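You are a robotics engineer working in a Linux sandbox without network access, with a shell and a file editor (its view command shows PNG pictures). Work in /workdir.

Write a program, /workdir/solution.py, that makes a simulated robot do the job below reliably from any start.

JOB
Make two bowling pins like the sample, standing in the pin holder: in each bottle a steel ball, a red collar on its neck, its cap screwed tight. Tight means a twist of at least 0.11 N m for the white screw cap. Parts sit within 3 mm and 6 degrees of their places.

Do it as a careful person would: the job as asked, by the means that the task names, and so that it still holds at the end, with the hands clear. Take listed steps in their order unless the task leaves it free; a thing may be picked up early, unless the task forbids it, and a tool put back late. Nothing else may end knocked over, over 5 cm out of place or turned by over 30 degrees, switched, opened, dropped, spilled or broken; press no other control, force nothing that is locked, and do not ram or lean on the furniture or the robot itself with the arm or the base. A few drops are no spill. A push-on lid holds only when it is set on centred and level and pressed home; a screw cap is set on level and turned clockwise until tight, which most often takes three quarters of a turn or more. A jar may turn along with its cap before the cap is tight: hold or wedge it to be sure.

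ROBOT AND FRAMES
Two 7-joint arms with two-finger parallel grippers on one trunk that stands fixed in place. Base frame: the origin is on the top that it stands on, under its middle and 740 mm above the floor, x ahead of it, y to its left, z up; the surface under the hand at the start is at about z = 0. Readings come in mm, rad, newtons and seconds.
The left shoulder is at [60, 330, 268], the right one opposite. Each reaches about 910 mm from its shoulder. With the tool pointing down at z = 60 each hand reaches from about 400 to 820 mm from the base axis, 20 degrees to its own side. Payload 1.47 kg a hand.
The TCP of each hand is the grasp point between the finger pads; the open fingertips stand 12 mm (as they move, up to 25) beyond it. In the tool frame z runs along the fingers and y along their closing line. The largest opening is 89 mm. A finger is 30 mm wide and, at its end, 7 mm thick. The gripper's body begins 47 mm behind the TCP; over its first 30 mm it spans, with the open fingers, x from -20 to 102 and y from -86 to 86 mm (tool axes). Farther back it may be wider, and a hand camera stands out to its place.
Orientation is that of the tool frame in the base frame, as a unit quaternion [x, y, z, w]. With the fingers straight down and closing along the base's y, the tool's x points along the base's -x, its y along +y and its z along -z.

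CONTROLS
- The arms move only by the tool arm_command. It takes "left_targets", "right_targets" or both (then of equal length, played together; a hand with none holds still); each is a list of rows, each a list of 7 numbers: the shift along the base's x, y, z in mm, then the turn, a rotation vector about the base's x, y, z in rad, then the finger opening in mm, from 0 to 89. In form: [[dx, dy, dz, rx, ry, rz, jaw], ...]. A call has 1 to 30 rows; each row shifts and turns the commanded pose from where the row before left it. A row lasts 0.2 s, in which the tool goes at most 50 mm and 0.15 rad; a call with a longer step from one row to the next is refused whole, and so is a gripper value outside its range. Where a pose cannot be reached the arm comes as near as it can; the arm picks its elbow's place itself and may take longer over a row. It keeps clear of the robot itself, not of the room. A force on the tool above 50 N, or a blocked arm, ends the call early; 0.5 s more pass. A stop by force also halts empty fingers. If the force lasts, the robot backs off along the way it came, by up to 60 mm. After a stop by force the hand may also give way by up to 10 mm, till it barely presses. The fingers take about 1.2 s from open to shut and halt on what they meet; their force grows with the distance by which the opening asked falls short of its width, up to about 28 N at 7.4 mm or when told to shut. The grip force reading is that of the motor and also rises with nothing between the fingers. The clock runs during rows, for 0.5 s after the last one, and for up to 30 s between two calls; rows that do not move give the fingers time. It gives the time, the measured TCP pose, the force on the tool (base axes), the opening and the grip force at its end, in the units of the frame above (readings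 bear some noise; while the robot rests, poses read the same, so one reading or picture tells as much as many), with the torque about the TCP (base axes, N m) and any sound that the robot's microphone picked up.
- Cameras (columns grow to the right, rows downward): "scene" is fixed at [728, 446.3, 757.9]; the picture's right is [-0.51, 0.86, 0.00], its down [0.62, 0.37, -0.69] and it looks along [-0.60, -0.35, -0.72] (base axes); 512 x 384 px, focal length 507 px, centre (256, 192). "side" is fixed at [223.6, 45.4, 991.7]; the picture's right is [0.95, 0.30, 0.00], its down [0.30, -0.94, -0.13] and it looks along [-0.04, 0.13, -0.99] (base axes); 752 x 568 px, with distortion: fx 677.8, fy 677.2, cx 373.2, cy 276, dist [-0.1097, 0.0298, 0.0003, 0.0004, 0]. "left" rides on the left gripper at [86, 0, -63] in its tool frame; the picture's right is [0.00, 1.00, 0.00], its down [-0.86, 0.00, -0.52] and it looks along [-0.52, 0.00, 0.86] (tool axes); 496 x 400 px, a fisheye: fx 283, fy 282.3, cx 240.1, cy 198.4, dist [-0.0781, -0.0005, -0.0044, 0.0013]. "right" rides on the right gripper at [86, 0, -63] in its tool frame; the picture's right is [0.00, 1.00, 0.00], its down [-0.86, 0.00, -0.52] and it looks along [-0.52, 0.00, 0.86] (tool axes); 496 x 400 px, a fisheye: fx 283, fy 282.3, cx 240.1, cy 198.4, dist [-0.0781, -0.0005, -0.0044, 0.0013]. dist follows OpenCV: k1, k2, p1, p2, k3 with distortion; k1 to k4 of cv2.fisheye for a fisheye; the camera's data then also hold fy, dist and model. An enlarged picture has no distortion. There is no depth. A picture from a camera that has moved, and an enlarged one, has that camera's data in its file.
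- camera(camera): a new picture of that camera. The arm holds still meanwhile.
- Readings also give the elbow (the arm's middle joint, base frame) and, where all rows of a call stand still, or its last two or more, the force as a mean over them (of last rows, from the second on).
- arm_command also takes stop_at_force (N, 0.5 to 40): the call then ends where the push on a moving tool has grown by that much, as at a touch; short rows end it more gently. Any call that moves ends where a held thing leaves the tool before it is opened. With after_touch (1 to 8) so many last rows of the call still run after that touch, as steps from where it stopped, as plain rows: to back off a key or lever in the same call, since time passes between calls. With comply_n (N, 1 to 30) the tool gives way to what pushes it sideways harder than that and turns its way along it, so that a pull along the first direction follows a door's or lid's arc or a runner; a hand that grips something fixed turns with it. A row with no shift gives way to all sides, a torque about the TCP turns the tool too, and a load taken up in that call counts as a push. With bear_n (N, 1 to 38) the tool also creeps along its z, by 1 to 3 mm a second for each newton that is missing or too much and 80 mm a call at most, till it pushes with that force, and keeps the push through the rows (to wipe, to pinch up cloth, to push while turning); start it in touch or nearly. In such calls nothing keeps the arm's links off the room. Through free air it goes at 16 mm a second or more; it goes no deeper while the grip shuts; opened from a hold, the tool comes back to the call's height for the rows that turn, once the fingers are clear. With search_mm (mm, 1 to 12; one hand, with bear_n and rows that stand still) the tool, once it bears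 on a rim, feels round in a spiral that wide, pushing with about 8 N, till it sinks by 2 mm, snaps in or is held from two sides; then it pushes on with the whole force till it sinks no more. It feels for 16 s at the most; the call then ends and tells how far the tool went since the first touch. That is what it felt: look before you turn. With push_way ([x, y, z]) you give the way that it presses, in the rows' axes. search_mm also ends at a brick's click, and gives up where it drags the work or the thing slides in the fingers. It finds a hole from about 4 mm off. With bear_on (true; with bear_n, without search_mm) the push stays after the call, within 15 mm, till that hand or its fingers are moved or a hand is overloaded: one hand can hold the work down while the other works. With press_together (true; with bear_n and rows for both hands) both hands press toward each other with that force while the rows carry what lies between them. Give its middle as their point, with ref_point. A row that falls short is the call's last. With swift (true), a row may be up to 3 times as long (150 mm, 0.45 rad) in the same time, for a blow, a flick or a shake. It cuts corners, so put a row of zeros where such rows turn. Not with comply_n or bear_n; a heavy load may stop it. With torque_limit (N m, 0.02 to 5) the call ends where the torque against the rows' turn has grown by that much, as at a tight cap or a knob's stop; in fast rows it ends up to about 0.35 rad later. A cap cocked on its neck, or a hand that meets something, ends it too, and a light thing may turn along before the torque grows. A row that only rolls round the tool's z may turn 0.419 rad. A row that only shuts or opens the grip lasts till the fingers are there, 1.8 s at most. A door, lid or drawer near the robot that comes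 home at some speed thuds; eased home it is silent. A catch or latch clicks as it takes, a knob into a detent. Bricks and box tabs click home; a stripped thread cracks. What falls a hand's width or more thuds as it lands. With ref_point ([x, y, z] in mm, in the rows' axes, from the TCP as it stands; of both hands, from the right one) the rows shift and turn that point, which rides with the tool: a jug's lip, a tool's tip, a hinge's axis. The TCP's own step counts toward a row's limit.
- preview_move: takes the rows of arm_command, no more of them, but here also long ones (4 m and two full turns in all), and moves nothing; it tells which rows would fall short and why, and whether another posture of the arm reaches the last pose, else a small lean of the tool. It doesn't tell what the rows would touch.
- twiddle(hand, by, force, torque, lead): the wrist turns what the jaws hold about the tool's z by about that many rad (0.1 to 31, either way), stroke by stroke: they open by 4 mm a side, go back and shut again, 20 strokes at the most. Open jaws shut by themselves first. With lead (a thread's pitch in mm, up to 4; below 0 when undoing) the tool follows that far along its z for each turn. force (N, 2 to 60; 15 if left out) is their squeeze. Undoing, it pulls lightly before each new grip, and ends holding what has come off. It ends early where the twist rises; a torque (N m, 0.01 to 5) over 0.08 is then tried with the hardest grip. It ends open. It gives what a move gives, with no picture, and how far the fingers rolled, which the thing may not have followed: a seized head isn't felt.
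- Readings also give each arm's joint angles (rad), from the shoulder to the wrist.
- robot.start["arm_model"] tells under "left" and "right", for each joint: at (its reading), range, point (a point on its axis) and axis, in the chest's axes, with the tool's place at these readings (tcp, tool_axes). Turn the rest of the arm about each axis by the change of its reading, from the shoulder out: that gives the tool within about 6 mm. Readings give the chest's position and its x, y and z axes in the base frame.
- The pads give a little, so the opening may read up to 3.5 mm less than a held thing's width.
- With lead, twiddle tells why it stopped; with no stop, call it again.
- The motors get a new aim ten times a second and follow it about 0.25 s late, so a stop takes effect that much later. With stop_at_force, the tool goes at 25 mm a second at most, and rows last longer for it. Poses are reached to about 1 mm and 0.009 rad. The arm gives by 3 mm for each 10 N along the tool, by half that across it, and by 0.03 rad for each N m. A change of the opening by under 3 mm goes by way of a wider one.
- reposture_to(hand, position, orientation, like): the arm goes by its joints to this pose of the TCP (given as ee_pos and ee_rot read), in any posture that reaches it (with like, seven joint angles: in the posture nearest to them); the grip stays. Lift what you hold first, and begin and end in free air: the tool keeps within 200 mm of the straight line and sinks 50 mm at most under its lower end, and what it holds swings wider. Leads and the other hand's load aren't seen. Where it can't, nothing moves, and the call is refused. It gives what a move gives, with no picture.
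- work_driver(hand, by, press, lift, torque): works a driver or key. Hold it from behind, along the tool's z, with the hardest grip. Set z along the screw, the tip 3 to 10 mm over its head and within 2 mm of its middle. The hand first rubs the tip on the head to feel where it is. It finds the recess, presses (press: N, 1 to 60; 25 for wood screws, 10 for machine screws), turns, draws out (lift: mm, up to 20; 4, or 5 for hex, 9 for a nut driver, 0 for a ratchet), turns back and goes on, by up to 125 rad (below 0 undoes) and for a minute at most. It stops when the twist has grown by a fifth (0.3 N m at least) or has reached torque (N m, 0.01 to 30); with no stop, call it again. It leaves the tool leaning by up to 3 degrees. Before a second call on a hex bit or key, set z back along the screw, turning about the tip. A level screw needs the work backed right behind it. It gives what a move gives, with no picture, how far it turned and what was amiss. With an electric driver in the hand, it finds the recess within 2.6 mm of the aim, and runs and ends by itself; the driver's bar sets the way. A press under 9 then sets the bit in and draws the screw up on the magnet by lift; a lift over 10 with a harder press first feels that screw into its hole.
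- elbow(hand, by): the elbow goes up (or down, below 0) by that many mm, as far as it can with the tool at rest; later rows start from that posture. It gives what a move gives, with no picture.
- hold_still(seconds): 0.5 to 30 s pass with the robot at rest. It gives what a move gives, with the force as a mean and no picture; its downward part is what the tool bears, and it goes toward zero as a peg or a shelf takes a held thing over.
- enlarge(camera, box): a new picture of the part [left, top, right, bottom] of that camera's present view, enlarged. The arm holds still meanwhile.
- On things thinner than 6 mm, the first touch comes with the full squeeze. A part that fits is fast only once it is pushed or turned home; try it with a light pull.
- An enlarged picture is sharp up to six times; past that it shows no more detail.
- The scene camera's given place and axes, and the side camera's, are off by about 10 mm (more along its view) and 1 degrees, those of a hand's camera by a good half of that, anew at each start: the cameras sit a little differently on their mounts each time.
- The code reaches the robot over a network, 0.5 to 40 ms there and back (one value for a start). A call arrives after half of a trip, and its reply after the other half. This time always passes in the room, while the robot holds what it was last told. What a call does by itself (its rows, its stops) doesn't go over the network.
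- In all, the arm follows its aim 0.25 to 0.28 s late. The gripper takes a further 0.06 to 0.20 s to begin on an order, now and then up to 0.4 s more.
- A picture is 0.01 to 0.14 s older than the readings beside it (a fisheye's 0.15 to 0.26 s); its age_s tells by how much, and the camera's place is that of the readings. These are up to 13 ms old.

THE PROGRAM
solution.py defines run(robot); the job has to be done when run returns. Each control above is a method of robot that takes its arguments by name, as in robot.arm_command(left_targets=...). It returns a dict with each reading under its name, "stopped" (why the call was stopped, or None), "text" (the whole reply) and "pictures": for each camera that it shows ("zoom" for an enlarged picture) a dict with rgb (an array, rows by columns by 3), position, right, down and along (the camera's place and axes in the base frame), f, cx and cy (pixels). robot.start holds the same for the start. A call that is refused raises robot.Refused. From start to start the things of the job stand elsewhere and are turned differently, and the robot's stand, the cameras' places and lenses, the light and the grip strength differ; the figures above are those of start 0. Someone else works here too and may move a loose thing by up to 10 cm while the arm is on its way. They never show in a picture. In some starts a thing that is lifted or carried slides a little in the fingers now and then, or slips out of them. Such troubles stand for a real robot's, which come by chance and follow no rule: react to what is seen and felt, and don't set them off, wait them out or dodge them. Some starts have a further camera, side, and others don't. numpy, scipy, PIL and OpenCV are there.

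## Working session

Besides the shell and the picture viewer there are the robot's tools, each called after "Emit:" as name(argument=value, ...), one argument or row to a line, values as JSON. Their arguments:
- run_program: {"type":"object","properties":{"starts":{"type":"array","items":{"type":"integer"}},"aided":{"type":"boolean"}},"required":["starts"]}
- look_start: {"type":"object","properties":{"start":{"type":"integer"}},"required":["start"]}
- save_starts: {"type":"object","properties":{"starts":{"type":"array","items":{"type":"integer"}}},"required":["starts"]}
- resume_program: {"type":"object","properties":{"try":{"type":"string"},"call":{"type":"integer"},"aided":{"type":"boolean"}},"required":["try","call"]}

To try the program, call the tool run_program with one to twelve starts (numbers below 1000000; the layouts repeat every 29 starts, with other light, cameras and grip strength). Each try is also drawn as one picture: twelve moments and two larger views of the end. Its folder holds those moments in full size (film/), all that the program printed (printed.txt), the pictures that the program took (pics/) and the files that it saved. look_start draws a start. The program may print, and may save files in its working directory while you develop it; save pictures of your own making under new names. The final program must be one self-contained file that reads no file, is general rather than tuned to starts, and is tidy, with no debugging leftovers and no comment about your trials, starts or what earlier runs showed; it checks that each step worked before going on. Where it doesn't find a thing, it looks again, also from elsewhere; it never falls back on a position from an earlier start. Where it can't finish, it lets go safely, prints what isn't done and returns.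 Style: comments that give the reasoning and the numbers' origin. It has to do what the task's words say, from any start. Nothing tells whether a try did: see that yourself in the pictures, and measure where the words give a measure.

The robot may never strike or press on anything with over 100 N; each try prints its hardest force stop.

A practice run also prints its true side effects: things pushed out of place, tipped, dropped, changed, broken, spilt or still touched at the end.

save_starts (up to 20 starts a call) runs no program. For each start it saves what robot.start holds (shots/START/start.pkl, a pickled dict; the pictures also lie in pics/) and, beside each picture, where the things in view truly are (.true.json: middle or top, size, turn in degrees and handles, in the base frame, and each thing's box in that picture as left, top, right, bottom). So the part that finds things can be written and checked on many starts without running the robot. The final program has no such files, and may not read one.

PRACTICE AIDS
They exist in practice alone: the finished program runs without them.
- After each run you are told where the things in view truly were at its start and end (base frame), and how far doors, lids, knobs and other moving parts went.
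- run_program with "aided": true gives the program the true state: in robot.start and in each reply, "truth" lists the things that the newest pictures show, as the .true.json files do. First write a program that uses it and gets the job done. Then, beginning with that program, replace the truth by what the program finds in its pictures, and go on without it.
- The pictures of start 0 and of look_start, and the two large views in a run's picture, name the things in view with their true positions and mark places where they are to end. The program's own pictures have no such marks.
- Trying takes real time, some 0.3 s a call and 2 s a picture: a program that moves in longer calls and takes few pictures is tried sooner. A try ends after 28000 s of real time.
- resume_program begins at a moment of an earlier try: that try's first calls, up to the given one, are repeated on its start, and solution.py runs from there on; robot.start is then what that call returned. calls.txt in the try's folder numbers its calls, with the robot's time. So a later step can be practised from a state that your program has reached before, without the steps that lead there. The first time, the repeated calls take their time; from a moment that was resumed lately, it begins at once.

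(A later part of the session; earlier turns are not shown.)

```bash
cd /workdir; cat src/a_head.py src/e_rig.py src/f_plan.py
```

```text
"""Make two bowling pins: bottle into the holder, ball in, collar on, cap screwed tight.

The hand cameras survey the table and are calibrated from those same pictures. Each part
is measured again from close by just before it is taken, and once more in the fingers.
The holder does not grip a bottle, so one hand holds it while the other tightens the cap.
Lengths are in mm, angles in rad, and all places are in the base frame.
"""
import heapq
import time
from dataclasses import dataclass

import cv2
import numpy as np
from scipy import ndimage
from scipy.linalg import block_diag
from scipy.spatial.distance import cdist
from scipy.spatial.transform import Rotation

HANDS = ('left', 'right')
OTHER = {'left': 'right', 'right': 'left'}
UP = np.array([0.0, 0.0, 1.0])


class Setback(Exception):
    """A step did not work; the job looks at the table again and tries anew."""


def unit(v):
    return v / (np.linalg.norm(v, axis=-1, keepdims=True) + 1e-12)


def flat_gap(a, b):
    """Horizontal distance between two places."""
    return float(np.hypot(a[0] - b[0], a[1] - b[1]))


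def rot_z(a):
    c, s, o = np.cos(a), np.sin(a), np.zeros(np.shape(a))
    return np.stack([c, -s, o, s, c, o, o, o, o + 1], -1).reshape(np.shape(a) + (3, 3))


def rot_y(a):
    c, s, o = np.cos(a), np.sin(a), np.zeros(np.shape(a))
    return np.stack([c, o, s, o, o + 1, o, -s, o, c], -1).reshape(np.shape(a) + (3, 3))


def tool_down(yaw, lean=0.0):
    """Tool axes with a level closing line. The camera faces along yaw; a positive lean
    swings the fingers from straight down toward that direction."""
    return rot_z(yaw) @ rot_y(np.pi - lean)


# ---------------------------------------------------------------- the robot

OPEN = 89.0
# The first six joints of an idle arm: out of the other's way and clear of the walls. The left
# foot stands right by the work, so that shoulder's bulge is turned away from it.
PARKED = {'left': [-2.7, 0.05, 2.0, 1.9, 0, 1.25], 'right': [-0.15, -0.4, 0, 2.14, 0, 1.4]}


class Rig:
    """The two arms and their cameras."""

    def __init__(self, robot, table):
        self.robot, self.table, self.last = robot, table, robot.start
        self.jaw = {hand: min(OPEN, self.width(hand)) for hand in HANDS}
        self.held = dict.fromkeys(HANDS)  # the part in each hand, with its pose in the tool frame
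        self.lens = {hand: Lens() for hand in HANDS}
        self.refused = {hand: [] for hand in HANDS}  # legs that the robot would not make

    def call(self, name, **arguments):
        reply = getattr(self.robot, name)(**arguments)
        if 'left_ee_pos' in reply:
            self.last = reply
        for hand, part in self.held.items():
            if part and self.width(hand) < 2 * RADIUS[part.kind] - 7:
                self.held[hand] = None
                raise Setback(f'the {part.kind} slipped out of the {hand} hand')
        return reply

    def pose(self, hand):
        return np.array(self.last[hand + '_ee_pos']), Rotation.from_quat(self.last[hand + '_ee_rot']).as_matrix()

    def load(self, hand):
        """The held part, in the base frame."""
        (pos, axes), held = self.pose(hand), self.held[hand]
        return Part(held.kind, pos + axes @ held.pos, axes @ held.axes)

    def joints(self, hand):
        return np.array(self.last[hand + '_joint angles'])

    def width(self, hand):
        return self.last[hand + '_gripper_width']

    def spheres(self, hand, q=None, opening=None, pad=16):
        """The whole arm with its gripper, as it stands or in a given posture. The links
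        are padded by the margin at which the robot itself halts the other arm."""
        centres, radii = arm_spheres(hand, self.joints(hand) if q is None else q)
        pos, axes = self.pose(hand) if q is None else tool_pose(hand, q)
        tool = gripper_spheres(self.width(hand) if opening is None else opening)
        return np.vstack([np.c_[centres[0], radii + pad], np.c_[tool[:, :3] @ axes.T + pos, tool[:, 3]]])

    def space(self, hand, opening, held=None, without=(), other=None):
        """The room round an arm; unless its spheres are given, the other arm is parked."""
        tool = gripper_spheres(opening)
        if held:
            tool = np.vstack([tool, np.c_[held.world(SPHERES[held.kind][:, :3]), SPHERES[held.kind][:, 3]]])
        if other is None:
            other = self.spheres(OTHER[hand], self.parked(OTHER[hand]))
        return Space(hand, tool, self.table.blocks(without), np.vstack([other, self.table.domes]), self.table.walls())

    def hop(self, hand, goal, halvings=1):
        """One checked leg. The robot refuses wide swings, so those are tried in halves."""
        start, (pos, axes) = self.joints(hand), tool_pose(hand, goal)
        try:
            reply = self.call('reposture_to', hand=hand, position=pos.tolist(), like=goal.tolist(),
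                              orientation=Rotation.from_matrix(axes).as_quat().tolist())
        except self.robot.Refused:
            self.refused[hand].append((start, goal))
            return halvings and self.hop(hand, (start + goal) / 2, halvings - 1) and self.hop(hand, goal, halvings - 1)
        if reply['stopped']:
            raise Setback(f'the {hand} arm was stopped on its way: {reply["stopped"]}')
        return True

    def travel(self, hand, goal):
        """Go to a posture by the joints, along a checked route."""
        for _ in range(5):
            space = self.space(hand, self.width(hand), self.held[hand], other=self.spheres(OTHER[hand]))
            route = plan_route(space, self.joints(hand), goal, self.refused[hand])
            if route is None:
                break
            if all(self.hop(hand, q) for q in route):
                return
        raise Setback(f'no free way for the {hand} arm')

    def parked(self, hand):
        return np.r_[PARKED[hand], np.clip(self.joints(hand)[6], -2.6, 2.6)]

    def park(self, hand):
        if abs(self.parked(hand) - self.joints(hand)).max() > 0.15:
            self.travel(hand, self.parked(hand))

    def rows(self, hand, steps, **options):
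        """Play steps (shift and turn) with the opening as it was last asked."""
        rows = [[*map(float, step), float(self.jaw[hand])] for step in steps]
        return self.call('arm_command', **{hand + '_targets': rows}, **options)

    def grip(self, hand, opening):
        self.jaw[hand] = opening
        self.rows(hand, np.zeros((1, 6)))

    def line(self, hand, pos, axes, step):
        start, start_axes = self.pose(hand)
        turn = np.zeros(3) if axes is None else Rotation.from_matrix(axes @ start_axes.T).as_rotvec()
        count = int(min(28, max(np.linalg.norm(pos - start) / step, np.linalg.norm(turn) / 0.12) + 1))
        return [np.r_[pos - start, turn] / count] * count + [np.zeros(6)]

    def move(self, hand, pos, axes=None, step=30.0):
        """A straight move through free air. A wide turn may end some millimetres off, and is then made good."""
        for _ in range(2):
            stopped = self.rows(hand, self.line(hand, pos, axes, step))['stopped']
            if stopped:
                raise Setback(f'the {hand} hand was stopped: {stopped}')
            if np.linalg.norm(self.pose(hand)[0] - pos) < 6:
                return
        raise Setback(f'the {hand} hand cannot reach that far')

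    def reaches(self, hand, pos):
        """Whether the robot itself would let the tool go straight to that place."""
        rows = [[*map(float, pos - self.pose(hand)[0]), 0, 0, 0, self.jaw[hand]]]
        return f'{hand} hand would fall short' not in self.call('preview_move', **{hand + '_targets': rows})

    def feel(self, hand, pos, axes, force):
        """A slow straight move that ends at a touch; tells whether it got there."""
        self.rows(hand, self.line(hand, pos, axes, 4.5), stop_at_force=force)
        return np.linalg.norm(self.pose(hand)[0] - pos) < 4

    def align(self, hand, pos, within):
        """Moves end up to two millimetres off. The readings are exact, but the joints
        go in steps of nearly a millimetre, so there is no gain in trying for long."""
        for _ in range(5):
            error = pos - self.pose(hand)[0]
            if np.linalg.norm(error * [1, 1, 0.4]) < within:
                return
            self.rows(hand, [np.r_[0.7 * error, 0, 0, 0], np.zeros(6)])

    def press(self, hand, force, down_to):
        """Creep straight down till the tool is at that height or bears on something."""
        for _ in range(8):
            before = self.pose(hand)[0][2]
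            self.rows(hand, np.zeros((8, 6)), bear_n=force, push_way=[0, 0, -1])
            if not down_to < self.pose(hand)[0][2] < before - 1:
                return

    def open_bearing(self, hand, opening, force):
        rows = [[0] * 6 + [float(jaw)] for jaw in [self.jaw[hand]] * 3 + [opening] * 6]
        self.jaw[hand] = opening
        self.call('arm_command', **{hand + '_targets': rows}, bear_n=force, push_way=[0, 0, -1])

    def view(self, hand, picture):
        robot = np.vstack([POST] + [self.spheres(h, pad=0) for h in HANDS])
        return View(picture, self.lens[hand], robot, self.pose(hand)[1])

    def look(self, hand, at=None):
        """A picture from a hand at rest; with `at`, enlarged to just hold those points."""
        time.sleep(0.3)  # a picture is up to 0.26 s old
        if at is None:
            return self.view(hand, self.call('camera', camera=hand)['pictures'][hand])
        (pos, axes), wide = self.pose(hand), self.robot.start['pictures'][hand]
        start_axes = Rotation.from_quat(self.robot.start[hand + '_ee_rot']).as_matrix()
        pixels = View(wide, self.lens[hand], None, start_axes).project(
            (at - pos) @ axes @ start_axes.T + self.robot.start[hand + '_ee_pos'])
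        size = np.array(np.shape(wide['rgb'])[1::-1])
        half = min(np.ptp(pixels, axis=0).max() / 2 + 14, size.min() / 2)
        middle = np.clip((pixels.min(0) + pixels.max(0)) / 2, half, size - half)
        box = [int(v) for v in np.r_[middle - half, middle + half]]
        return self.view(hand, self.call('enlarge', camera=hand, box=box)['pictures']['zoom'])


# ---------------------------------------------------------------- grips

APPROACH = 85.0  # how far back along the fingers a part is looked at before it is taken
LIFT = 14.0  # how far it is raised straight up before the hand draws back again
TIP_CLEARANCE = {'cap': 4.0, 'collar': 2.0, 'ball': 1.0}  # above the part's underside
RELEASE = 14.0  # how much wider than a part the fingers open to let go
BOTTLE_GRIP = 6.0  # above its middle: still on the straight wall, and well over the holder


@dataclass
class Grip:
    """A way to hold a part: the tool's pose in the part's frame, and the opening to come in with."""
    pos: np.ndarray
    axes: np.ndarray
    lean: float
    opening: float
    cost: float

    def on(self, part):
        return part.world(self.pos), part.axes @ self.axes

    def holding(self, kind):
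        return Part(kind, -self.pos @ self.axes, self.axes.T)


def grip_point(kind, lean, lift=0.0):
    """Where the part's middle lies in the tool frame. Low parts are taken with the fingertips
    just off the table, or `lift` higher; the more the tool leans, the nearer to their low corner."""
    up, sine, side = tool_down(0, lean)[2], abs(np.sin(lean)), np.sign(lean)
    if kind == 'bottle':
        return np.array([0, 0, 12.0]) - BOTTLE_GRIP * up
    tip, height = fingertip(2 * RADIUS[kind]), HALF_HEIGHT[kind] - TIP_CLEARANCE[kind] - lift
    if kind == 'ball':  # it shoots out unless its middle is well on the pads: equally far from both edges
        inset = height / (np.cos(lean) + sine)
        return np.array([side * (FINGER_HALF_WIDTH - inset), 0, tip - inset])
    inset = min(FINGER_HALF_WIDTH, 2.5 / max(sine, 1e-3))
    return np.array([side * (FINGER_HALF_WIDTH - inset), 0, tip]) + (height - inset * sine) * up


def grips(rig, hand, part):
    """For each turn and lean of the tool the best way to set the fingers round a part, cheapest first."""
    width, ways = 2 * RADIUS[part.kind], []
    lifts = {'bottle': {0: 0}, 'ball': {0: 0, 1.5: 1.5, 3: 5, 4: 8}}.get(part.kind, {0: 0, 2: 1, 4: 2})  # with their costs
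    asides = {'bottle': [0], 'ball': [0, -5, 5, -9, 9]}.get(part.kind, [0, -6, 6])
    for lean in np.radians([0, -15, -30, -45, 15, 30] + ([-60, -75, -90] if part.tilt > 0.8 else [])):
        for yaw in np.radians(np.arange(0, 360, 18)):
            axes = tool_down(yaw, lean)
            world = part.axes @ axes
            # A leaning tool has less of the pads on the part, and sees less if its camera dips.
            cost = 2.5 * abs(world[2, 1]) + (1 + world[2, 2]) * 4 + abs(lean) * (2 if lean > 0 else 0.8)
            if world[2, 2] < -0.68 and abs(world[2, 1]) < 0.4:
                ways += [(len(ways), axes, aside * rot_z(yaw)[:, 0] - axes @ grip_point(part.kind, lean, lift), lean,
                          cost + lifts[lift] + abs(aside) / 8) for lift in lifts for aside in ([0] if lean else asides)]
    family, axes, pos, lean, cost = map(np.array, zip(*ways))
    poses = part.world(pos), part.axes @ axes
    # Shutting fingers may nudge a loose neighbour aside, but must not scrape on anything fixed.
    shuts = rig.space(hand, width, without=rig.table.loose).tool_gaps(*poses) > 0.3
    found = {}
    for opening, extra in ((width + 20, 0.0), (width + 10, 0.7)):
        space = rig.space(hand, opening, without=[part])
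        clear = sum(space.tool_gaps(*poses, wider) > 0.3 for wider in (0, 2, 5, 9))
        for i in np.flatnonzero(shuts & (clear > 0)):
            grip = Grip(pos[i], axes[i], lean[i], opening, cost[i] + extra + (3.0, 1.4, 0.5, 0.0)[clear[i] - 1])
            found[family[i]] = min(found.get(family[i], grip), grip, key=lambda g: g.cost)
    return sorted(found.values(), key=lambda g: g.cost)


def plan_taking(rig, part, onward, failed):
    """The cheapest hand, grip and posture to take a part with. `onward(hand, held)` plans
    how to set it down again from that grip, and gives the cost first, or None. Grips like
    the `failed` ones (each a tool pose) cost more."""
    options = [(hand, grip) for hand in HANDS if flat_gap(part.pos, SHOULDER[hand]) < 830 for grip in grips(rig, hand, part)]
    for _, grip in options:
        pos, axes = grip.on(part)
        grip.cost += 3 * sum(flat_gap(pos, old[0]) < 30 and abs(axes - old[1]).max() < 0.5 for old in failed)
    best, later, feasible = (np.inf, None), {}, 0
    for hand, grip in sorted(options, key=lambda option: option[1].cost):
        if grip.cost + 1.0 > best[0] or feasible > 24:
            break
        pos, axes = grip.on(part)
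        if later.get((hand, grip.lean), 0) is None:
            continue
        way = [pos - APPROACH * axes[:, 2], pos - APPROACH / 2 * axes[:, 2], pos, pos + LIFT * UP]
        found = best_posture(rig.space(hand, grip.opening, without=[part]), [(at, axes) for at in way], rig.joints(hand))
        if found:
            if (hand, grip.lean) not in later:
                later[hand, grip.lean] = onward(hand, grip.holding(part.kind))
            if later[hand, grip.lean] is not None:
                feasible += 1
                best = min(best, (grip.cost + found[0] + later[hand, grip.lean][0], (hand, grip, found[1][0])),
                           key=lambda plan: plan[0])
    return best[1]


def upright(held, yaw):
    """Tool axes that stand a held part upright, with the camera facing along yaw."""
    return tool_down(yaw, np.arctan2(-held.axis[0], -held.axis[2]))


def tipped(axes):
    """Tool axes at which a collar or cap is hooked over the neck: tipped toward the plumb line, or past it."""
    return axes @ rot_y(-0.33 if axes[2, 0] > 0.1 else 0.33)


def withdrawn(pos, axes):
    """Where the hand goes after letting go: back along its fingers, and a little up."""
    return pos - 60 * axes[:, 2] + 25 * UP


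def plan_setting(rig, hand, held, seat, hover, without, hooked=False):
    """The cost, and the best posture from which to lower a held part by `hover` onto `seat`."""
    space, found = rig.space(hand, 2 * RADIUS[held.kind] + RELEASE, without=without), []
    for yaw in np.radians(np.arange(0, 360, 30)):
        axes = upright(held, yaw)
        pos = seat - axes @ held.pos
        way = [(pos + hover * UP, axes), (pos, axes), (withdrawn(pos, axes), axes)]
        if hooked:  # from straight above, the camera would see nothing of the neck under the part
            ahead, sight = rot_z(yaw)[:, 0], axes @ (held.pos - CAMERA_AT)
            way[0] = way[0][0] + max(0, 34 - 40 * (sight @ ahead) / -sight[2]) * ahead, axes
            way.insert(1, (seat + (MEETS[held.kind] - HOME[held.kind]) * UP - tipped(axes) @ held.pos, tipped(axes)))
        if held.kind != 'bottle' or space.tool_gaps(pos, axes) > 6:  # it may have slid in the fingers
            found.append(best_posture(space, way, rig.joints(hand)))
    return min(((cost, q[0]) for cost, q in filter(None, found)), key=lambda pair: pair[0], default=None)


def plan_looking(rig, point, lean, camera_height):
    """The hand and posture that best look at a point: straight down on it, or without a lean aslant."""
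    found = []
    for hand in HANDS:
        space = rig.space(hand, rig.width(hand))
        for yaw in np.radians(np.arange(0, 360, 30)):
            axes = tool_down(yaw, lean)
            pos = np.r_[point[:2], camera_height] - axes @ (CAMERA_AT * [bool(lean), 1, 1])
            best = best_posture(space, [(pos, axes)], rig.joints(hand))
            found += [(best[0] + flat_gap(rig.pose(hand)[0], point) / 200, hand, best[1][0])] if best else []
    if not found:
        raise Setback('no hand can look at the pin')
    return min(found, key=lambda way: way[0])[1:]


HOLD_OPENING, CAP_OPENING = 62.0, 43.0


def plan_holding(space, place):
    """Ways to take a standing bottle from the side, below its shoulder: cost, the postures
    on the way in, and the tool's pose. Cheapest first."""
    holds = []
    for yaw in np.radians(np.arange(0, 360, 15)):
        for lean, height in ((-1.35, 57), (-1.35, 66), (-1.15, 64)):
            axes = tool_down(yaw, lean)
            pos = np.r_[place[:2], height] - 13 * axes[:, 2]
            found = space.tool_gaps(pos, axes) > 8 and best_posture(
                space, [(withdrawn(pos, axes), axes), (pos - 50 * axes[:, 2], axes), (pos, axes)])
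            if found:
                holds.append((*found, (pos, axes)))
                break
    return sorted(holds, key=lambda hold: hold[0])


def cap_grip(cap, yaw, lean):
    axes = tool_down(yaw, lean)
    return cap - axes @ grip_point('cap', lean), axes


def sweep(hand, cap, yaw, lean, posture):
    """The yaws, to both sides of the given one, at which the arm reaches a cap, and its postures."""
    found = {yaw: posture}
    for step in (0.2, -0.2):
        at, q = yaw, posture
        while abs(at - yaw) < 3 and (q := nearest_posture(hand, *cap_grip(cap, at + step, lean), q)) is not None:
            at += step
            if q[3] > 0.75 and abs(q[6]) < 2.85:  # short of the straight elbow and the roll's ends
                found[at] = q
    return np.array(sorted(found)), np.array([found[at] for at in sorted(found)])


@dataclass
class Screwing:
    """One hand turns a cap from above, between two yaws, while the other holds the bottle."""
    hand: str
    above: np.ndarray
    lean: float
    yaws: tuple
    beside: np.ndarray
    hold: tuple


def plan_screwing(rig, pin):
    """The postures that give the longest strokes. At the end of its reach the tool has to lean."""
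    cap = pin.part('cap').pos
    for lean in (0.0, -0.25):
        plans = []
        for hand in HANDS:
            other, space, tops = OTHER[hand], rig.space(hand, CAP_OPENING, without=[pin]), []
            for yaw in np.radians(np.arange(0, 360, 30)):
                pos, axes = cap_grip(cap, yaw, lean)
                top = best_posture(space, [(pos - 65 * axes[:, 2], axes), (pos, axes)])
                tops += [(*top, yaw)] if top else []
            for top_cost, top, yaw in sorted(tops, key=lambda top: top[0])[:2]:
                yaws, turning = sweep(hand, cap, yaw, lean, top[1])
                links = np.vstack([rig.spheres(hand, rig.parked(hand))] + [rig.spheres(hand, q)[:len(LINK_OF)] for q in top])
                for hold_cost, hold, pose in plan_holding(rig.space(other, HOLD_OPENING, None, [pin], links), cap)[:8]:
                    space = rig.space(hand, CAP_OPENING, None, [pin], rig.spheres(other, hold[2], 2 * RADIUS['bottle']))
                    runs, count = ndimage.label((space.gaps(turning) >= ROW_ROOM + [0, 6, 5]).all(1))
                    run = np.flatnonzero(runs == 1 + np.argmax(np.bincount(runs)[1:])) if count else []
                    if len(run) > 4:
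                        run = run[max(0, len(run) // 2 - 7):][:15]  # 2.8 rad at most, which one call can turn
                        pos, axes = cap_grip(cap, yaws[run[[0, -1]]].mean(), lean)
                        above = nearest_posture(hand, pos - 65 * axes[:, 2], axes, turning[run[len(run) // 2]])
                        if above is not None:
                            plans.append((top_cost + hold_cost + 60 / len(run),
                                          Screwing(hand, above, lean, (yaws[run[0]], yaws[run[-1]]), hold[0], pose)))
        if plans:
            return min(plans, key=lambda plan: plan[0])[1]
    return None
```

```bash
cd /workdir; cat src/d_find.py; cat devpatch.py
```

```text
# ---------------------------------------------------------------- the things

# All sizes were measured from calibrated pictures. Flat things: half sizes and top height.
SLABS = {'board': ((250.25, 100.15), 6.0), 'holder': ((80, 35), 24.0), 'strip': ((70, 20), 18.0)}
HOLE_OFFSET, HOLE_RADIUS, HOLE_FLOOR = 43.0, 20.7, 12.0
SAMPLE_BLOCK_TOP = 30.0
# The parts as convex pieces turned from profiles: (radius, height above the part's middle).
PROFILES = {
    'bottle': [[(15.5, -56), (19, -54), (20, -49), (20, 8), (19.5, 12), (18.6, 18), (17.1, 24), (15.7, 28)], [(11.4, 28), (11.9, 44), (11.9, 53), (11.4, 56)]],
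    'cap': [[(15.7, -9.5), (15.9, -7.7), (15.75, 8.4), (14.7, 9.5)]],
    'collar': [[(18.5, -5), (18.5, 5)]],
    'ball': [[(7.9 * np.cos(a), 7.9 * np.sin(a)) for a in np.linspace(-1.45, 1.45, 15)]]}
SOLIDS = {kind: [np.vstack([circle(*knot) for knot in piece]) for piece in pieces] for kind, pieces in PROFILES.items()}
RADIUS = {'bottle': 20.0, 'cap': 15.5, 'collar': 18.5, 'ball': 8.0}
HALF_HEIGHT = {'bottle': 56.0, 'cap': 9.5, 'collar': 5.0, 'ball': 8.0}
MOUTH_RADIUS, NECK_RADIUS, BORE = 9.7, 11.9, 12.7  # the bore is that of a collar
STEPS = ('bottle', 'ball', 'collar', 'cap')  # in the order in which they go in; then the cap is tightened
# Heights of a part's middle in the holder: where it first meets its place, and where it is home.
# The ball is let go in the mouth, with the fingertips on its rim.
# A cap rests on the thread, and sinks as it is screwed on.
MEETS = {'bottle': 80.0, 'ball': 132.0, 'collar': 129.0, 'cap': 133.5}
HOME = {'bottle': 68.0, 'ball': 131.0, 'collar': 101.0, 'cap': 122.0}
TIGHT_CAP_HEIGHT = 117.5
# The same parts as spheres, for keeping a carried one clear of things.
SPHERES = {'bottle': chain((0, 0, -37, 20), (0, 0, 10, 20), (0, 0, 44, 12)), 'ball': np.array([[0, 0, 0, 8.0]]),
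           'cap': np.c_[circle(6, 0, count=6), [9] * 6], 'collar': np.c_[circle(13, 0, count=8), [4.8] * 8]}


class Thing:
    """A thing's kind and pose. Slabs have their origin on the table, parts in their middle.
    `behind` lists parts that may hide it in a picture."""

    def __init__(self, kind, pos, axes=np.eye(3), behind=()):
        self.kind, self.pos, self.axes, self.behind = kind, np.array(pos, float), axes, behind

    def world(self, points):
        return np.asarray(points, float) @ self.axes.T + self.pos


class Slab(Thing):
    def outlines(self, view):
        half, top = SLABS[self.kind]
        if self.kind == 'board':
            return [silhouette(view, self.solids()[0], 8, 'light', -1)]
        holes = (-HOLE_OFFSET, HOLE_OFFSET) if self.kind == 'holder' else ()
        return [polygon(self.world(rectangle(half, top)), 4, 'light')] + [
            polygon(self.world(circle(HOLE_RADIUS, top, (x, 0))), 3, 'light', -1) for x in holes]

    def solids(self):
        half, top = SLABS[self.kind]
        return [self.world(np.vstack([rectangle(half, 0), rectangle(half, top)]))]

    def covers(self, points, margin=0.0):
        return (abs(((points - self.pos) @ self.axes)[..., :2]) < np.add(SLABS[self.kind][0], margin)).all(-1)

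    def blocks(self):
        half, top = SLABS[self.kind]
        return [block(self.pos, top, half=half, yaw=np.arctan2(self.axes[1, 0], self.axes[0, 0]))]


class Part(Thing):
    @property
    def axis(self):
        return self.axes[:, 2]

    @property
    def tilt(self):
        return float(np.arccos(np.clip(self.axis[2], -1, 1)))

    def solids(self):
        return [self.world(solid) for solid in SOLIDS[self.kind]]

    def holds(self, point, margin=6.0):
        local = (point - self.pos) @ self.axes
        return np.hypot(*local[:2]) < RADIUS[self.kind] + margin and abs(local[2]) < HALF_HEIGHT[self.kind] + margin

    def blocks(self):
        tops = [solid[:, 2].max() for solid in self.solids()]
        if self.tilt > 0.8:
            return [block(self.pos, max(tops), half=(HALF_HEIGHT[self.kind], RADIUS[self.kind]),
                          yaw=np.arctan2(self.axis[1], self.axis[0]))]
        return [block(self.pos, top, max(knot[0] for knot in piece)) for top, piece in zip(tops, PROFILES[self.kind])]

    def outlines(self, view):
        """From afar only the silhouette's hue tells; an enlarged picture shows every edge."""
        sharp = view.fisheye is None
        shade = 'colour' if sharp else {'collar': 'redness', 'ball': 'steel'}.get(self.kind, 'whiteness')
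        spacing = 0.8 if sharp else max(1.2, np.linalg.norm(self.pos - view.pos) / 100)
        solids, half = self.solids(), HALF_HEIGHT[self.kind]
        facing = unit(view.pos - self.world([0, 0, half])) @ self.axis
        found = [silhouette(view, solid, spacing, shade) for solid in solids]
        if self.kind == 'bottle':
            found = [edge.only(overlap(view, edge.points, other) < -1) for edge, other in zip(found, solids[::-1])]
            if facing > (0.15 if sharp else 0.5):
                found.append(polygon(self.world(circle(MOUTH_RADIUS, half)), spacing, 'light', -1))
        if self.kind == 'collar':  # one sees through it where both ends of the bore are open
            ends = [self.world(circle(BORE, side * half)) for side in (1, -1)]
            for end, other in zip(ends, ends[::-1]):
                edge = polygon(end, spacing, shade, -1)
                found.append(edge.only(overlap(view, edge.points, other) > 0))
        return found


# ---------------------------------------------------------------- finding them

def plane(xs, ys):
    return np.stack(np.meshgrid(xs, ys, [0.0], indexing='ij'), -1)[:, :, 0]


CELL = 2.5
GRID = plane(np.arange(-60, 600, CELL), np.arange(-320, 800, CELL))  # the table within reach


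def top_views(views, shades, height):
    """Maps of the table at a height: each shade's mean over the views that see the spot,
    and the number of those views."""
    points = (GRID + np.multiply.outer(height, UP)).astype(np.float32)
    total = 0
    for view in views:
        values = view.sample(np.dstack([view.reach()] + [view.shade(name) for name in shades]), points)
        seen = values[..., :1] > np.linalg.norm(points - view.pos.astype(np.float32), axis=-1, keepdims=True)
        values[..., 0] = 1
        total = total + values * seen
    return np.moveaxis(total[..., 1:] / np.maximum(total[..., :1], 1), 2, 0), total[..., 0]


def disc(outer, inner=-1.0):
    span = np.arange(-int(outer / CELL), int(outer / CELL) + 1) * CELL
    distance = np.hypot(*np.meshgrid(span, span))
    return ((distance <= outer) & (distance > inner)).astype(np.uint8)


def mean_over(image, shape):
    return cv2.filter2D(image, -1, shape.astype(np.float32) / shape.sum(), borderType=cv2.BORDER_REPLICATE)


def spot(image, inner, outer):
    """By how much a disc stands out from a ring around it."""
    return mean_over(image, disc(inner)) - mean_over(image, disc(outer + 5, outer))


def peaks(score, least, apart, most=6):
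    """Grid indices of the highest separate peaks."""
    score, found = score.copy(), []
    while len(found) < most and score.max() > least:
        found.append(np.unravel_index(score.argmax(), score.shape))
        score[np.linalg.norm(GRID - GRID[found[-1]], axis=-1) < apart] = 0
    return found


def find_slab(kind, light, seen, allowed):
    """The place and turn at which the slab's rim stands out most from the band around it."""
    sign, count = -1 if kind == 'board' else 1, int(np.hypot(*SLABS[kind][0]) / CELL / 2) + 5
    # Clipped to the range from board to wood, so that black or white things count no more.
    light = np.clip(light, *np.percentile(light[seen > 2], [20, 75]))[::2, ::2].astype(np.float32)
    offsets = plane(*[np.arange(-count, count + 1) * 2 * CELL] * 2)
    found = []
    for yaw in np.radians(np.arange(0, 180, 3)):
        slab = Slab(kind, np.zeros(3), rot_z(yaw))
        inner, edge, outer = (slab.covers(offsets, margin) for margin in (-15, 0, 15))
        score = sign * (mean_over(light, edge & ~inner) - mean_over(light, outer & ~edge))
        score[~allowed[::2, ::2]] = -np.inf
        slab.pos = GRID[::2, ::2].reshape(-1, 3)[score.argmax()]
        found.append((score.max(), slab))
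    return max(found, key=lambda pair: pair[0])[1]


def calibrate(views):
    """Find the flat things, and from their known sizes the cameras' true places and colours."""
    (light,), seen = top_views(views, ['log light'], SLABS['board'][1])
    board = find_slab('board', light, seen, seen > 3)
    (light,), seen = top_views(views, ['log light'], SLABS['holder'][1])
    holder = find_slab('holder', light, seen, board.covers(GRID, -20))
    strip = find_slab('strip', light, seen, board.covers(GRID, -20) & ~holder.covers(GRID, 20))
    lenses = list(dict.fromkeys(view.lens for view in views))
    flat = freedom([30, 30, 0], [0, 0, 0.1])
    fit(views, [board], [flat], (16, 12), lenses)
    if fit(views, [board, holder, strip], [flat] * 3, (8, 5, 3, 2), lenses)[0] < 0.7:
        for lens in lenses:
            lens.fix = np.zeros(6)
        raise Setback('the work board and the holder were not found')
    around = polygon(board.world(rectangle(np.add(SLABS['board'][0], 25), 0)), 6, 'light').points
    for lens in lenses:
        lens.wood = 4 + np.median(np.vstack([view.sample(view.rgb, around)[~view.hidden(around)]
                                             for view in views if view.lens is lens]), 0).astype(np.float32)
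    for view in views:
        view.nearest, view.shades = None, {}
    return board, holder, strip


def tilted(azimuth, tilt):
    return rot_z(azimuth) @ rot_y(tilt)


def cloth_domes(cloth):
    """Spheres, sunk half into the table, that cover the clothes; these are up to 80 mm high."""
    left, domes = np.minimum(cv2.distanceTransform(cloth, cv2.DIST_L2, 5) * CELL, 75), []
    while left.max() > 20:
        index = np.unravel_index(left.argmax(), left.shape)
        domes.append([*GRID[index], left[index] + 5])
        left[np.linalg.norm(GRID - GRID[index], axis=-1) < left[index]] = 0
    return np.reshape(domes, (-1, 4))


@dataclass(eq=False)
class Pin:
    """One hole of the holder: where its axis meets the table, how many steps are done there,
    and how often the next one has failed."""
    side: int
    place: np.ndarray = None
    done: int = 0
    setbacks: int = 0

    def part(self, kind):
        tight = kind == 'cap' and self.done > len(STEPS)
        return Part(kind, self.place + (TIGHT_CAP_HEIGHT if tight else HOME[kind]) * UP)

    def parts(self):
        return [self.part(kind) for kind in STEPS[:self.done] if kind != 'ball']


class Table:
    """What is known of the things on the table."""

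    def __init__(self):
        self.slabs, self.sample, self.loose, self.domes = [], None, [], np.zeros((0, 4))
        self.pins, self.known = [Pin(-1), Pin(1)], False

    @property
    def holder(self):
        return self.slabs[1]

    def hole(self, pin):
        return self.holder.world([pin.side * HOLE_OFFSET, 0, 0])

    def side(self, part):
        """How far a part lies along the row of the holes."""
        return (part.pos - self.holder.pos) @ self.holder.axes[:, 0]

    def walls(self):
        """The wall behind the robot, and the one at the table's left end."""
        return -170.0, self.slabs[0].pos[1] + 700 if self.slabs else 810.0

    def blocks(self, without=()):
        if not self.known:  # nothing on the table is higher than the sample
            return [block((300, 200), 150, half=(250, 500))]
        found = [block(self.sample.pos, 146, 20), block(self.sample.pos, SAMPLE_BLOCK_TOP + 2, half=(29, 29))]
        for thing in self.slabs + self.loose + [part for pin in self.pins if pin not in without for part in pin.parts()]:
            found += [] if thing in without else thing.blocks()
        return found

    def free_spots(self):
        """Places on the board with room for a hand, those that both hands reach best first."""
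        board = self.slabs[0]
        spots = board.world(plane(np.arange(-210, 211, 30), np.arange(-60, 61, 30)).reshape(-1, 3))
        spots = spots[block_distance(spots, np.array(self.blocks([board]))) > 50] + SLABS['board'][1] * UP
        return sorted(spots, key=lambda spot: flat_gap(spot, (380, 120)))[:4]

    def support(self, points, margin=0.0):
        """The height of what lies under the points."""
        return np.max([SLABS[slab.kind][1] * slab.covers(points, margin) for slab in self.slabs], axis=0)

    def rest(self, part):
        """Bring a fitted pose in line with gravity. A cap or collar may rest aslant on the
        board's edge, and a ball on a collar."""
        if part.kind == 'ball':
            rims = [other.pos[2] + HALF_HEIGHT['collar'] for other in self.loose
                    if other.kind == 'collar' and 8 < flat_gap(other.pos, part.pos) < RADIUS['collar'] + 2]
            floors = np.array(rims + [self.support(part.pos, margin) for margin in (-2, 2)]) + RADIUS['ball']
            part.pos[2] = floors[0] if rims else floors[np.argmin(abs(floors - part.pos[2]))]
            return
        under = self.support(circle(RADIUS[part.kind], 0, part.pos))
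        level = part.tilt < 0.07 or (part.tilt < 0.5 and np.ptp(under) == 0)
        part.axes = np.eye(3) if level else tilted(np.arctan2(part.axis[1], part.axis[0]), part.tilt)
        points = np.vstack(part.solids())
        part.pos[2] -= (points[:, 2] - self.support(points, -3)).min()

    def measure(self, views, part, reaches):
        """Fit a loose part to the pictures; gives the share of its outline that was found.
        One picture alone does not tell the height or the slant."""
        several, lies = len(views) > 1, part.tilt > 0.8
        slant = 0.2 * (several and part.kind in ('cap', 'collar'))
        height = 5 * (several and part.kind != 'bottle')
        share, count = fit(views, [part], [freedom([8, 8, height], [slant, slant, 0.2 * lies])], reaches)
        if several:
            self.rest(part)
        return share if count > 20 else 0.0

    def update(self, views):
        """Take in a survey. After the first, the holder may have been moved, with or without its pins."""
        if not self.slabs:
            self.slabs = list(calibrate(views))
        else:
            self.holder.behind = [part for pin in self.pins for part in pin.parts()]
            flat = freedom([30, 30, 0], [0, 0, 0.1])
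            if fit(views, [self.holder], [flat], (8, 5, 3, 2))[0] < 0.6:
                (light,), seen = top_views(views, ['log light'], SLABS['holder'][1])
                moved = find_slab('holder', light, seen, self.holder.covers(GRID, 100))
                moved.axes = moved.axes @ (HALF_TURN if moved.axes[:, 0] @ self.holder.axes[:, 0] < 0 else np.eye(3))
                if fit(views, [moved], [flat], (8, 5, 3, 2))[0] < 0.4:
                    raise Setback('the holder was not found')
                self.slabs[1] = moved
        self.find_parts(views)
        self.known = True

    def find_parts(self, views):
        """Find the loose parts, the sample and the clothes. A spot counts as filled where the
        views agree on a part's colour there; the part's outline then has to fit them too."""
        floor = self.support(GRID)
        (low, red, dyed), seen = top_views(views, ['white', 'red', 'dyed'], floor + 8)
        middle, neck = (top_views(views, ['white'], z)[0][0] for z in (floor + 19, 100.0))
        shoulder, collared = top_views(views, ['white', 'red'], 65.0)[0]
        if self.sample is None:  # it stands on a block, and so is the tallest
            tall = mean_over(np.minimum(shoulder, top_views(views, ['white'], 138.0)[0][0]), disc(10)) * (floor > 0)
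            place = GRID.reshape(-1, 3)[tall.argmax()]
            self.sample = Part('bottle', place + (SAMPLE_BLOCK_TOP + HALF_HEIGHT['bottle']) * UP)
            fit(views, [self.sample], [freedom([8, 8, 0], [0, 0, 0])], (8, 5, 3))
        for pin in self.pins:
            pin.place = self.hole(pin)
            stands = (shoulder + collared)[np.linalg.norm(GRID - pin.place, axis=-1) < 10].mean() > 0.6
            pin.done = max(1, pin.done) if stands else 0
        cloth = ndimage.binary_fill_holes(cv2.morphologyEx(np.uint8(dyed > 0.5), cv2.MORPH_CLOSE, disc(5)))
        cloth = cv2.morphologyEx(np.uint8(cloth), cv2.MORPH_OPEN, disc(23))
        self.domes = cloth_domes(cloth)
        # Wide pale areas are the floor beyond the table's edge.
        pale = cv2.morphologyEx(np.uint8((low > 0.4) | (seen < 2)), cv2.MORPH_OPEN, disc(32))
        free = (cloth == 0) & (cv2.dilate(pale, disc(5)) == 0) & (seen >= 2) & (GRID[..., 0] > -10)
        taken = [(self.sample.pos, 32), ((0, 0), 55)] + [(SHOULDER[hand], 70) for hand in HANDS]
        for place, radius in taken + [(pin.place, 26) for pin in self.pins if pin.done]:
            free &= np.linalg.norm(GRID[..., :2] - place[:2], axis=-1) > radius

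        offsets, yaws, bars = plane(*[np.arange(-20, 21) * CELL] * 2), np.radians(np.arange(0, 180, 12)), []
        for yaw in yaws:
            along, across, _ = np.moveaxis(abs(offsets @ rot_z(yaw)), 2, 0)
            bars.append(mean_over(middle, (along < 40) & (across < 15))
                        - mean_over(middle, (along < 35) & (abs(across - 29) < 4)))
        bar_yaw = yaws[np.argmax(bars, 0)]
        # Largest first, since a piece of a bottle would also pass for a cap or a ball.
        searches = [('bottle', False, spot(np.minimum.reduce([middle, shoulder, neck]), 10, 33), 0.5),
                    ('bottle', True, np.max(bars, 0), 0.5),
                    ('cap', False, spot(low, 13, 21), 0.5),
                    ('collar', False, mean_over(red, disc(18, 11)) - mean_over(red, disc(27, 23)), 0.3),
                    ('ball', False, np.maximum(spot(low, 5, 10), spot(middle, 5, 10)), 0.55)]
        self.loose = []
        for kind, lies, score, least in searches:
            for index in peaks(score * free, least, 1.6 * RADIUS[kind]):
                place = GRID[index] + floor[index] * UP
                if kind != 'collar' and any(p.kind != 'collar' and p.holds(place + 10 * UP) for p in self.loose):
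                    continue
                if lies:  # the neck, at one end or the other, shifts the middle toward it
                    ways = [tilted(bar_yaw[index] + turn, np.pi / 2) for turn in (0, np.pi)]
                    tried = [Part(kind, place + RADIUS[kind] * UP + 8 * axes[:, 2], axes) for axes in ways]
                else:
                    tried = [Part(kind, place + HALF_HEIGHT[kind] * UP)]
                shares = [self.measure(views, part, (8, 5, 3, 2) if kind == 'bottle' else (4, 3, 2)) for part in tried]
                # A ball is too small for its outline to tell much, but its spot is unmistakable.
                if score[index] > 0.72 if kind == 'ball' else max(shares) > 0.55:
                    self.loose.append(tried[int(np.argmax(shares))])




# ================= development logging
import pickle as _pk, copy as _cp, traceback as _tb, os as _os
np.set_printoptions(precision=1, suppress=True, linewidth=200)
_LOG = open('log.txt', 'w'); _T0 = time.time(); _S = dict(rig=None, n=0, truth=None, calls=0, views={})
def _log(*a):
    print('%4.0f %4.0f #%d' % (time.time() - _T0, _S['rig'].last['t'] if _S['rig'] else 0, _S['calls']), *a, file=_LOG, flush=True)
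class _Stop(Exception): pass
_MAX = 650; _Q = []
_run = run
def run(robot):
    try: _run(robot)
    except _Stop: print('stopped by hand')
    _log('END')
_call = Rig.call
def _dcall(self, name, **k):
    _S['rig'] = self; _S['calls'] += 1
    if _os.path.exists('/workdir/STOP') or _os.path.exists('STOP') or _S['calls'] > _MAX: raise _Stop()
    try:
        r = _call(self, name, **k)
    except self.robot.Refused as e:
        _log('   REFUSED', name, str(e)[:200], np.round(k.get('like', 0), 2), 'from', self.joints(k.get('hand', 'left'))); raise
    except Setback:
        _log('   LOST', self.last['stopped'], self.last['text'][-300:]); raise
    if r.get('truth'): _S['truth'] = r['truth']
    if 'left_ee_pos' in r:
        _Q.append(dict(n=_S['calls'], name=name, args=k, truth=r.get('truth'), **{a: b for a, b in r.items() if a not in ('pictures', 'truth')})); _pk.dump(_Q, open('readings.pkl', 'wb'))
    if name == 'preview_move' and 'short' in r['text']: _log('   PREVIEW', r['text'][:140])
    if name in ('camera', 'enlarge', 'preview_move'): return r
    h = k.get('hand') or ('left' if 'left_targets' in k else 'right')
    extra = [l[:160] for l in r['text'].split('\n') if l and not l.startswith(('left_', 'right_', 'chest', 't:', 'stops so', 'hardest')) and 'joints allow' not in l]
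    rows = k.get(h + '_targets', [])
    _log('     ', name[:3], h[0], len(rows), {a: b for a, b in k.items() if a in ('bear_n', 'stop_at_force', 'torque_limit')} or '', r[h + '_ee_pos'], 'F', r.get(h + '_mean force', r[h + '_force']),
         'Tz', r['left_ft_torque'][2], r['right_ft_torque'][2], 'w', r[h + '_gripper_width'], 'q7', r[h + '_joint angles'][6], r['stopped'] or '', extra or '')
    return r
Rig.call = _dcall
_view = Rig.view
def _dview(self, hand, picture):
    v = _view(self, hand, picture); _S['n'] += 1; v.n = _S['n']; v.truth = _S['truth']; v.hand = hand; v.tool = self.pose(hand)
    _os.makedirs('views', exist_ok=True)
    _pk.dump(dict(pic=picture, hand=hand, robot=v.robot, tool=v.tool, truth=v.truth, fix=v.lens.fix, wood=v.lens.wood, width=self.width(hand)), open('views/%03d.pkl' % v.n, 'wb'))
    return v
Rig.view = _dview
_fit = fit; _FITS = []
def _d(t, top=True): return dict(kind=t.kind, pos=t.pos.copy(), axes=t.axes.copy(), behind=[_d(b, False) for b in t.behind if not b.behind or b.kind == 'holder'] if t.kind != 'holder' or top else [])
def fit(views, things, freedoms, reaches, lenses=()):
    before = [_d(t) for t in things]
    r = _fit(views, things, freedoms, reaches, lenses)
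    if len(views) == 1:
        t, v = things[0], views[0]
        T = [x for x in (v.truth or []) if x['name'].split()[-1] == t.kind]
        T = min(T, key=lambda x: np.linalg.norm(t.pos - x['centre'])) if T else None
        import sys as _sys
        who = '<'.join([n for n in (_sys._getframe(1).f_code.co_name, _sys._getframe(2).f_code.co_name, _sys._getframe(3).f_code.co_name) if n != 'best_fit'][:2])
        _log('   fit', who, 'v%d' % v.n, t.kind, '%.2f/%d' % r, t.pos, 'moved', t.pos - before[0]['pos'], 'tilt %.1f' % np.degrees(np.arccos(min(1, t.axes[2, 2]))), ('true', T['centre'], T['tilt']) if T else '')
        _FITS.append(dict(n=v.n, who=who, before=before[0], after=_d(t), free=freedoms[0], result=r)); _pk.dump(_FITS, open('fits.pkl', 'wb'))
    return r
def _wrap(cls, name):
    f = getattr(cls, name)
    def g(self, *a, **k):
        _log(name, *[x if isinstance(x, (str, int, float)) else (x.kind, x.pos.round().tolist()) if isinstance(x, Thing) else 'pin%d:%d' % (x.side, x.done) if isinstance(x, Pin)
                     else 'lean %.0f open %.0f cost %.1f' % (np.degrees(x.lean), x.opening, x.cost) if isinstance(x, Grip) else (x.hand, x.lean, x.yaws) if isinstance(x, Screwing) else '' for x in a])
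        try: r = f(self, *a, **k)
        except Setback as e:
            _log('SETBACK in', name, e); raise
        if name == 'survey':
            _log(' found', [(p.kind[:3], p.pos.round().tolist(), round(np.degrees(p.tilt))) for p in self.table.loose], [p.done for p in self.table.pins], self.table.holder.pos)
        return r
    setattr(cls, name, g)
for _n in ('survey', 'take', 'set_aside', 'fit_in', 'hook', 'is_home', 'tighten', 'screw', 'back_off', 'advance'): _wrap(Job, _n)

ATTEMPTS = 6
_adv = Job.advance
def _dadv(self, pin):
    if _os.path.exists('/workdir/EMPTY') and pin.done == 1 and pin.side < 0 and not pin.setbacks: self.holds_ball(pin)
    return _adv(self, pin)
Job.advance = _dadv
```

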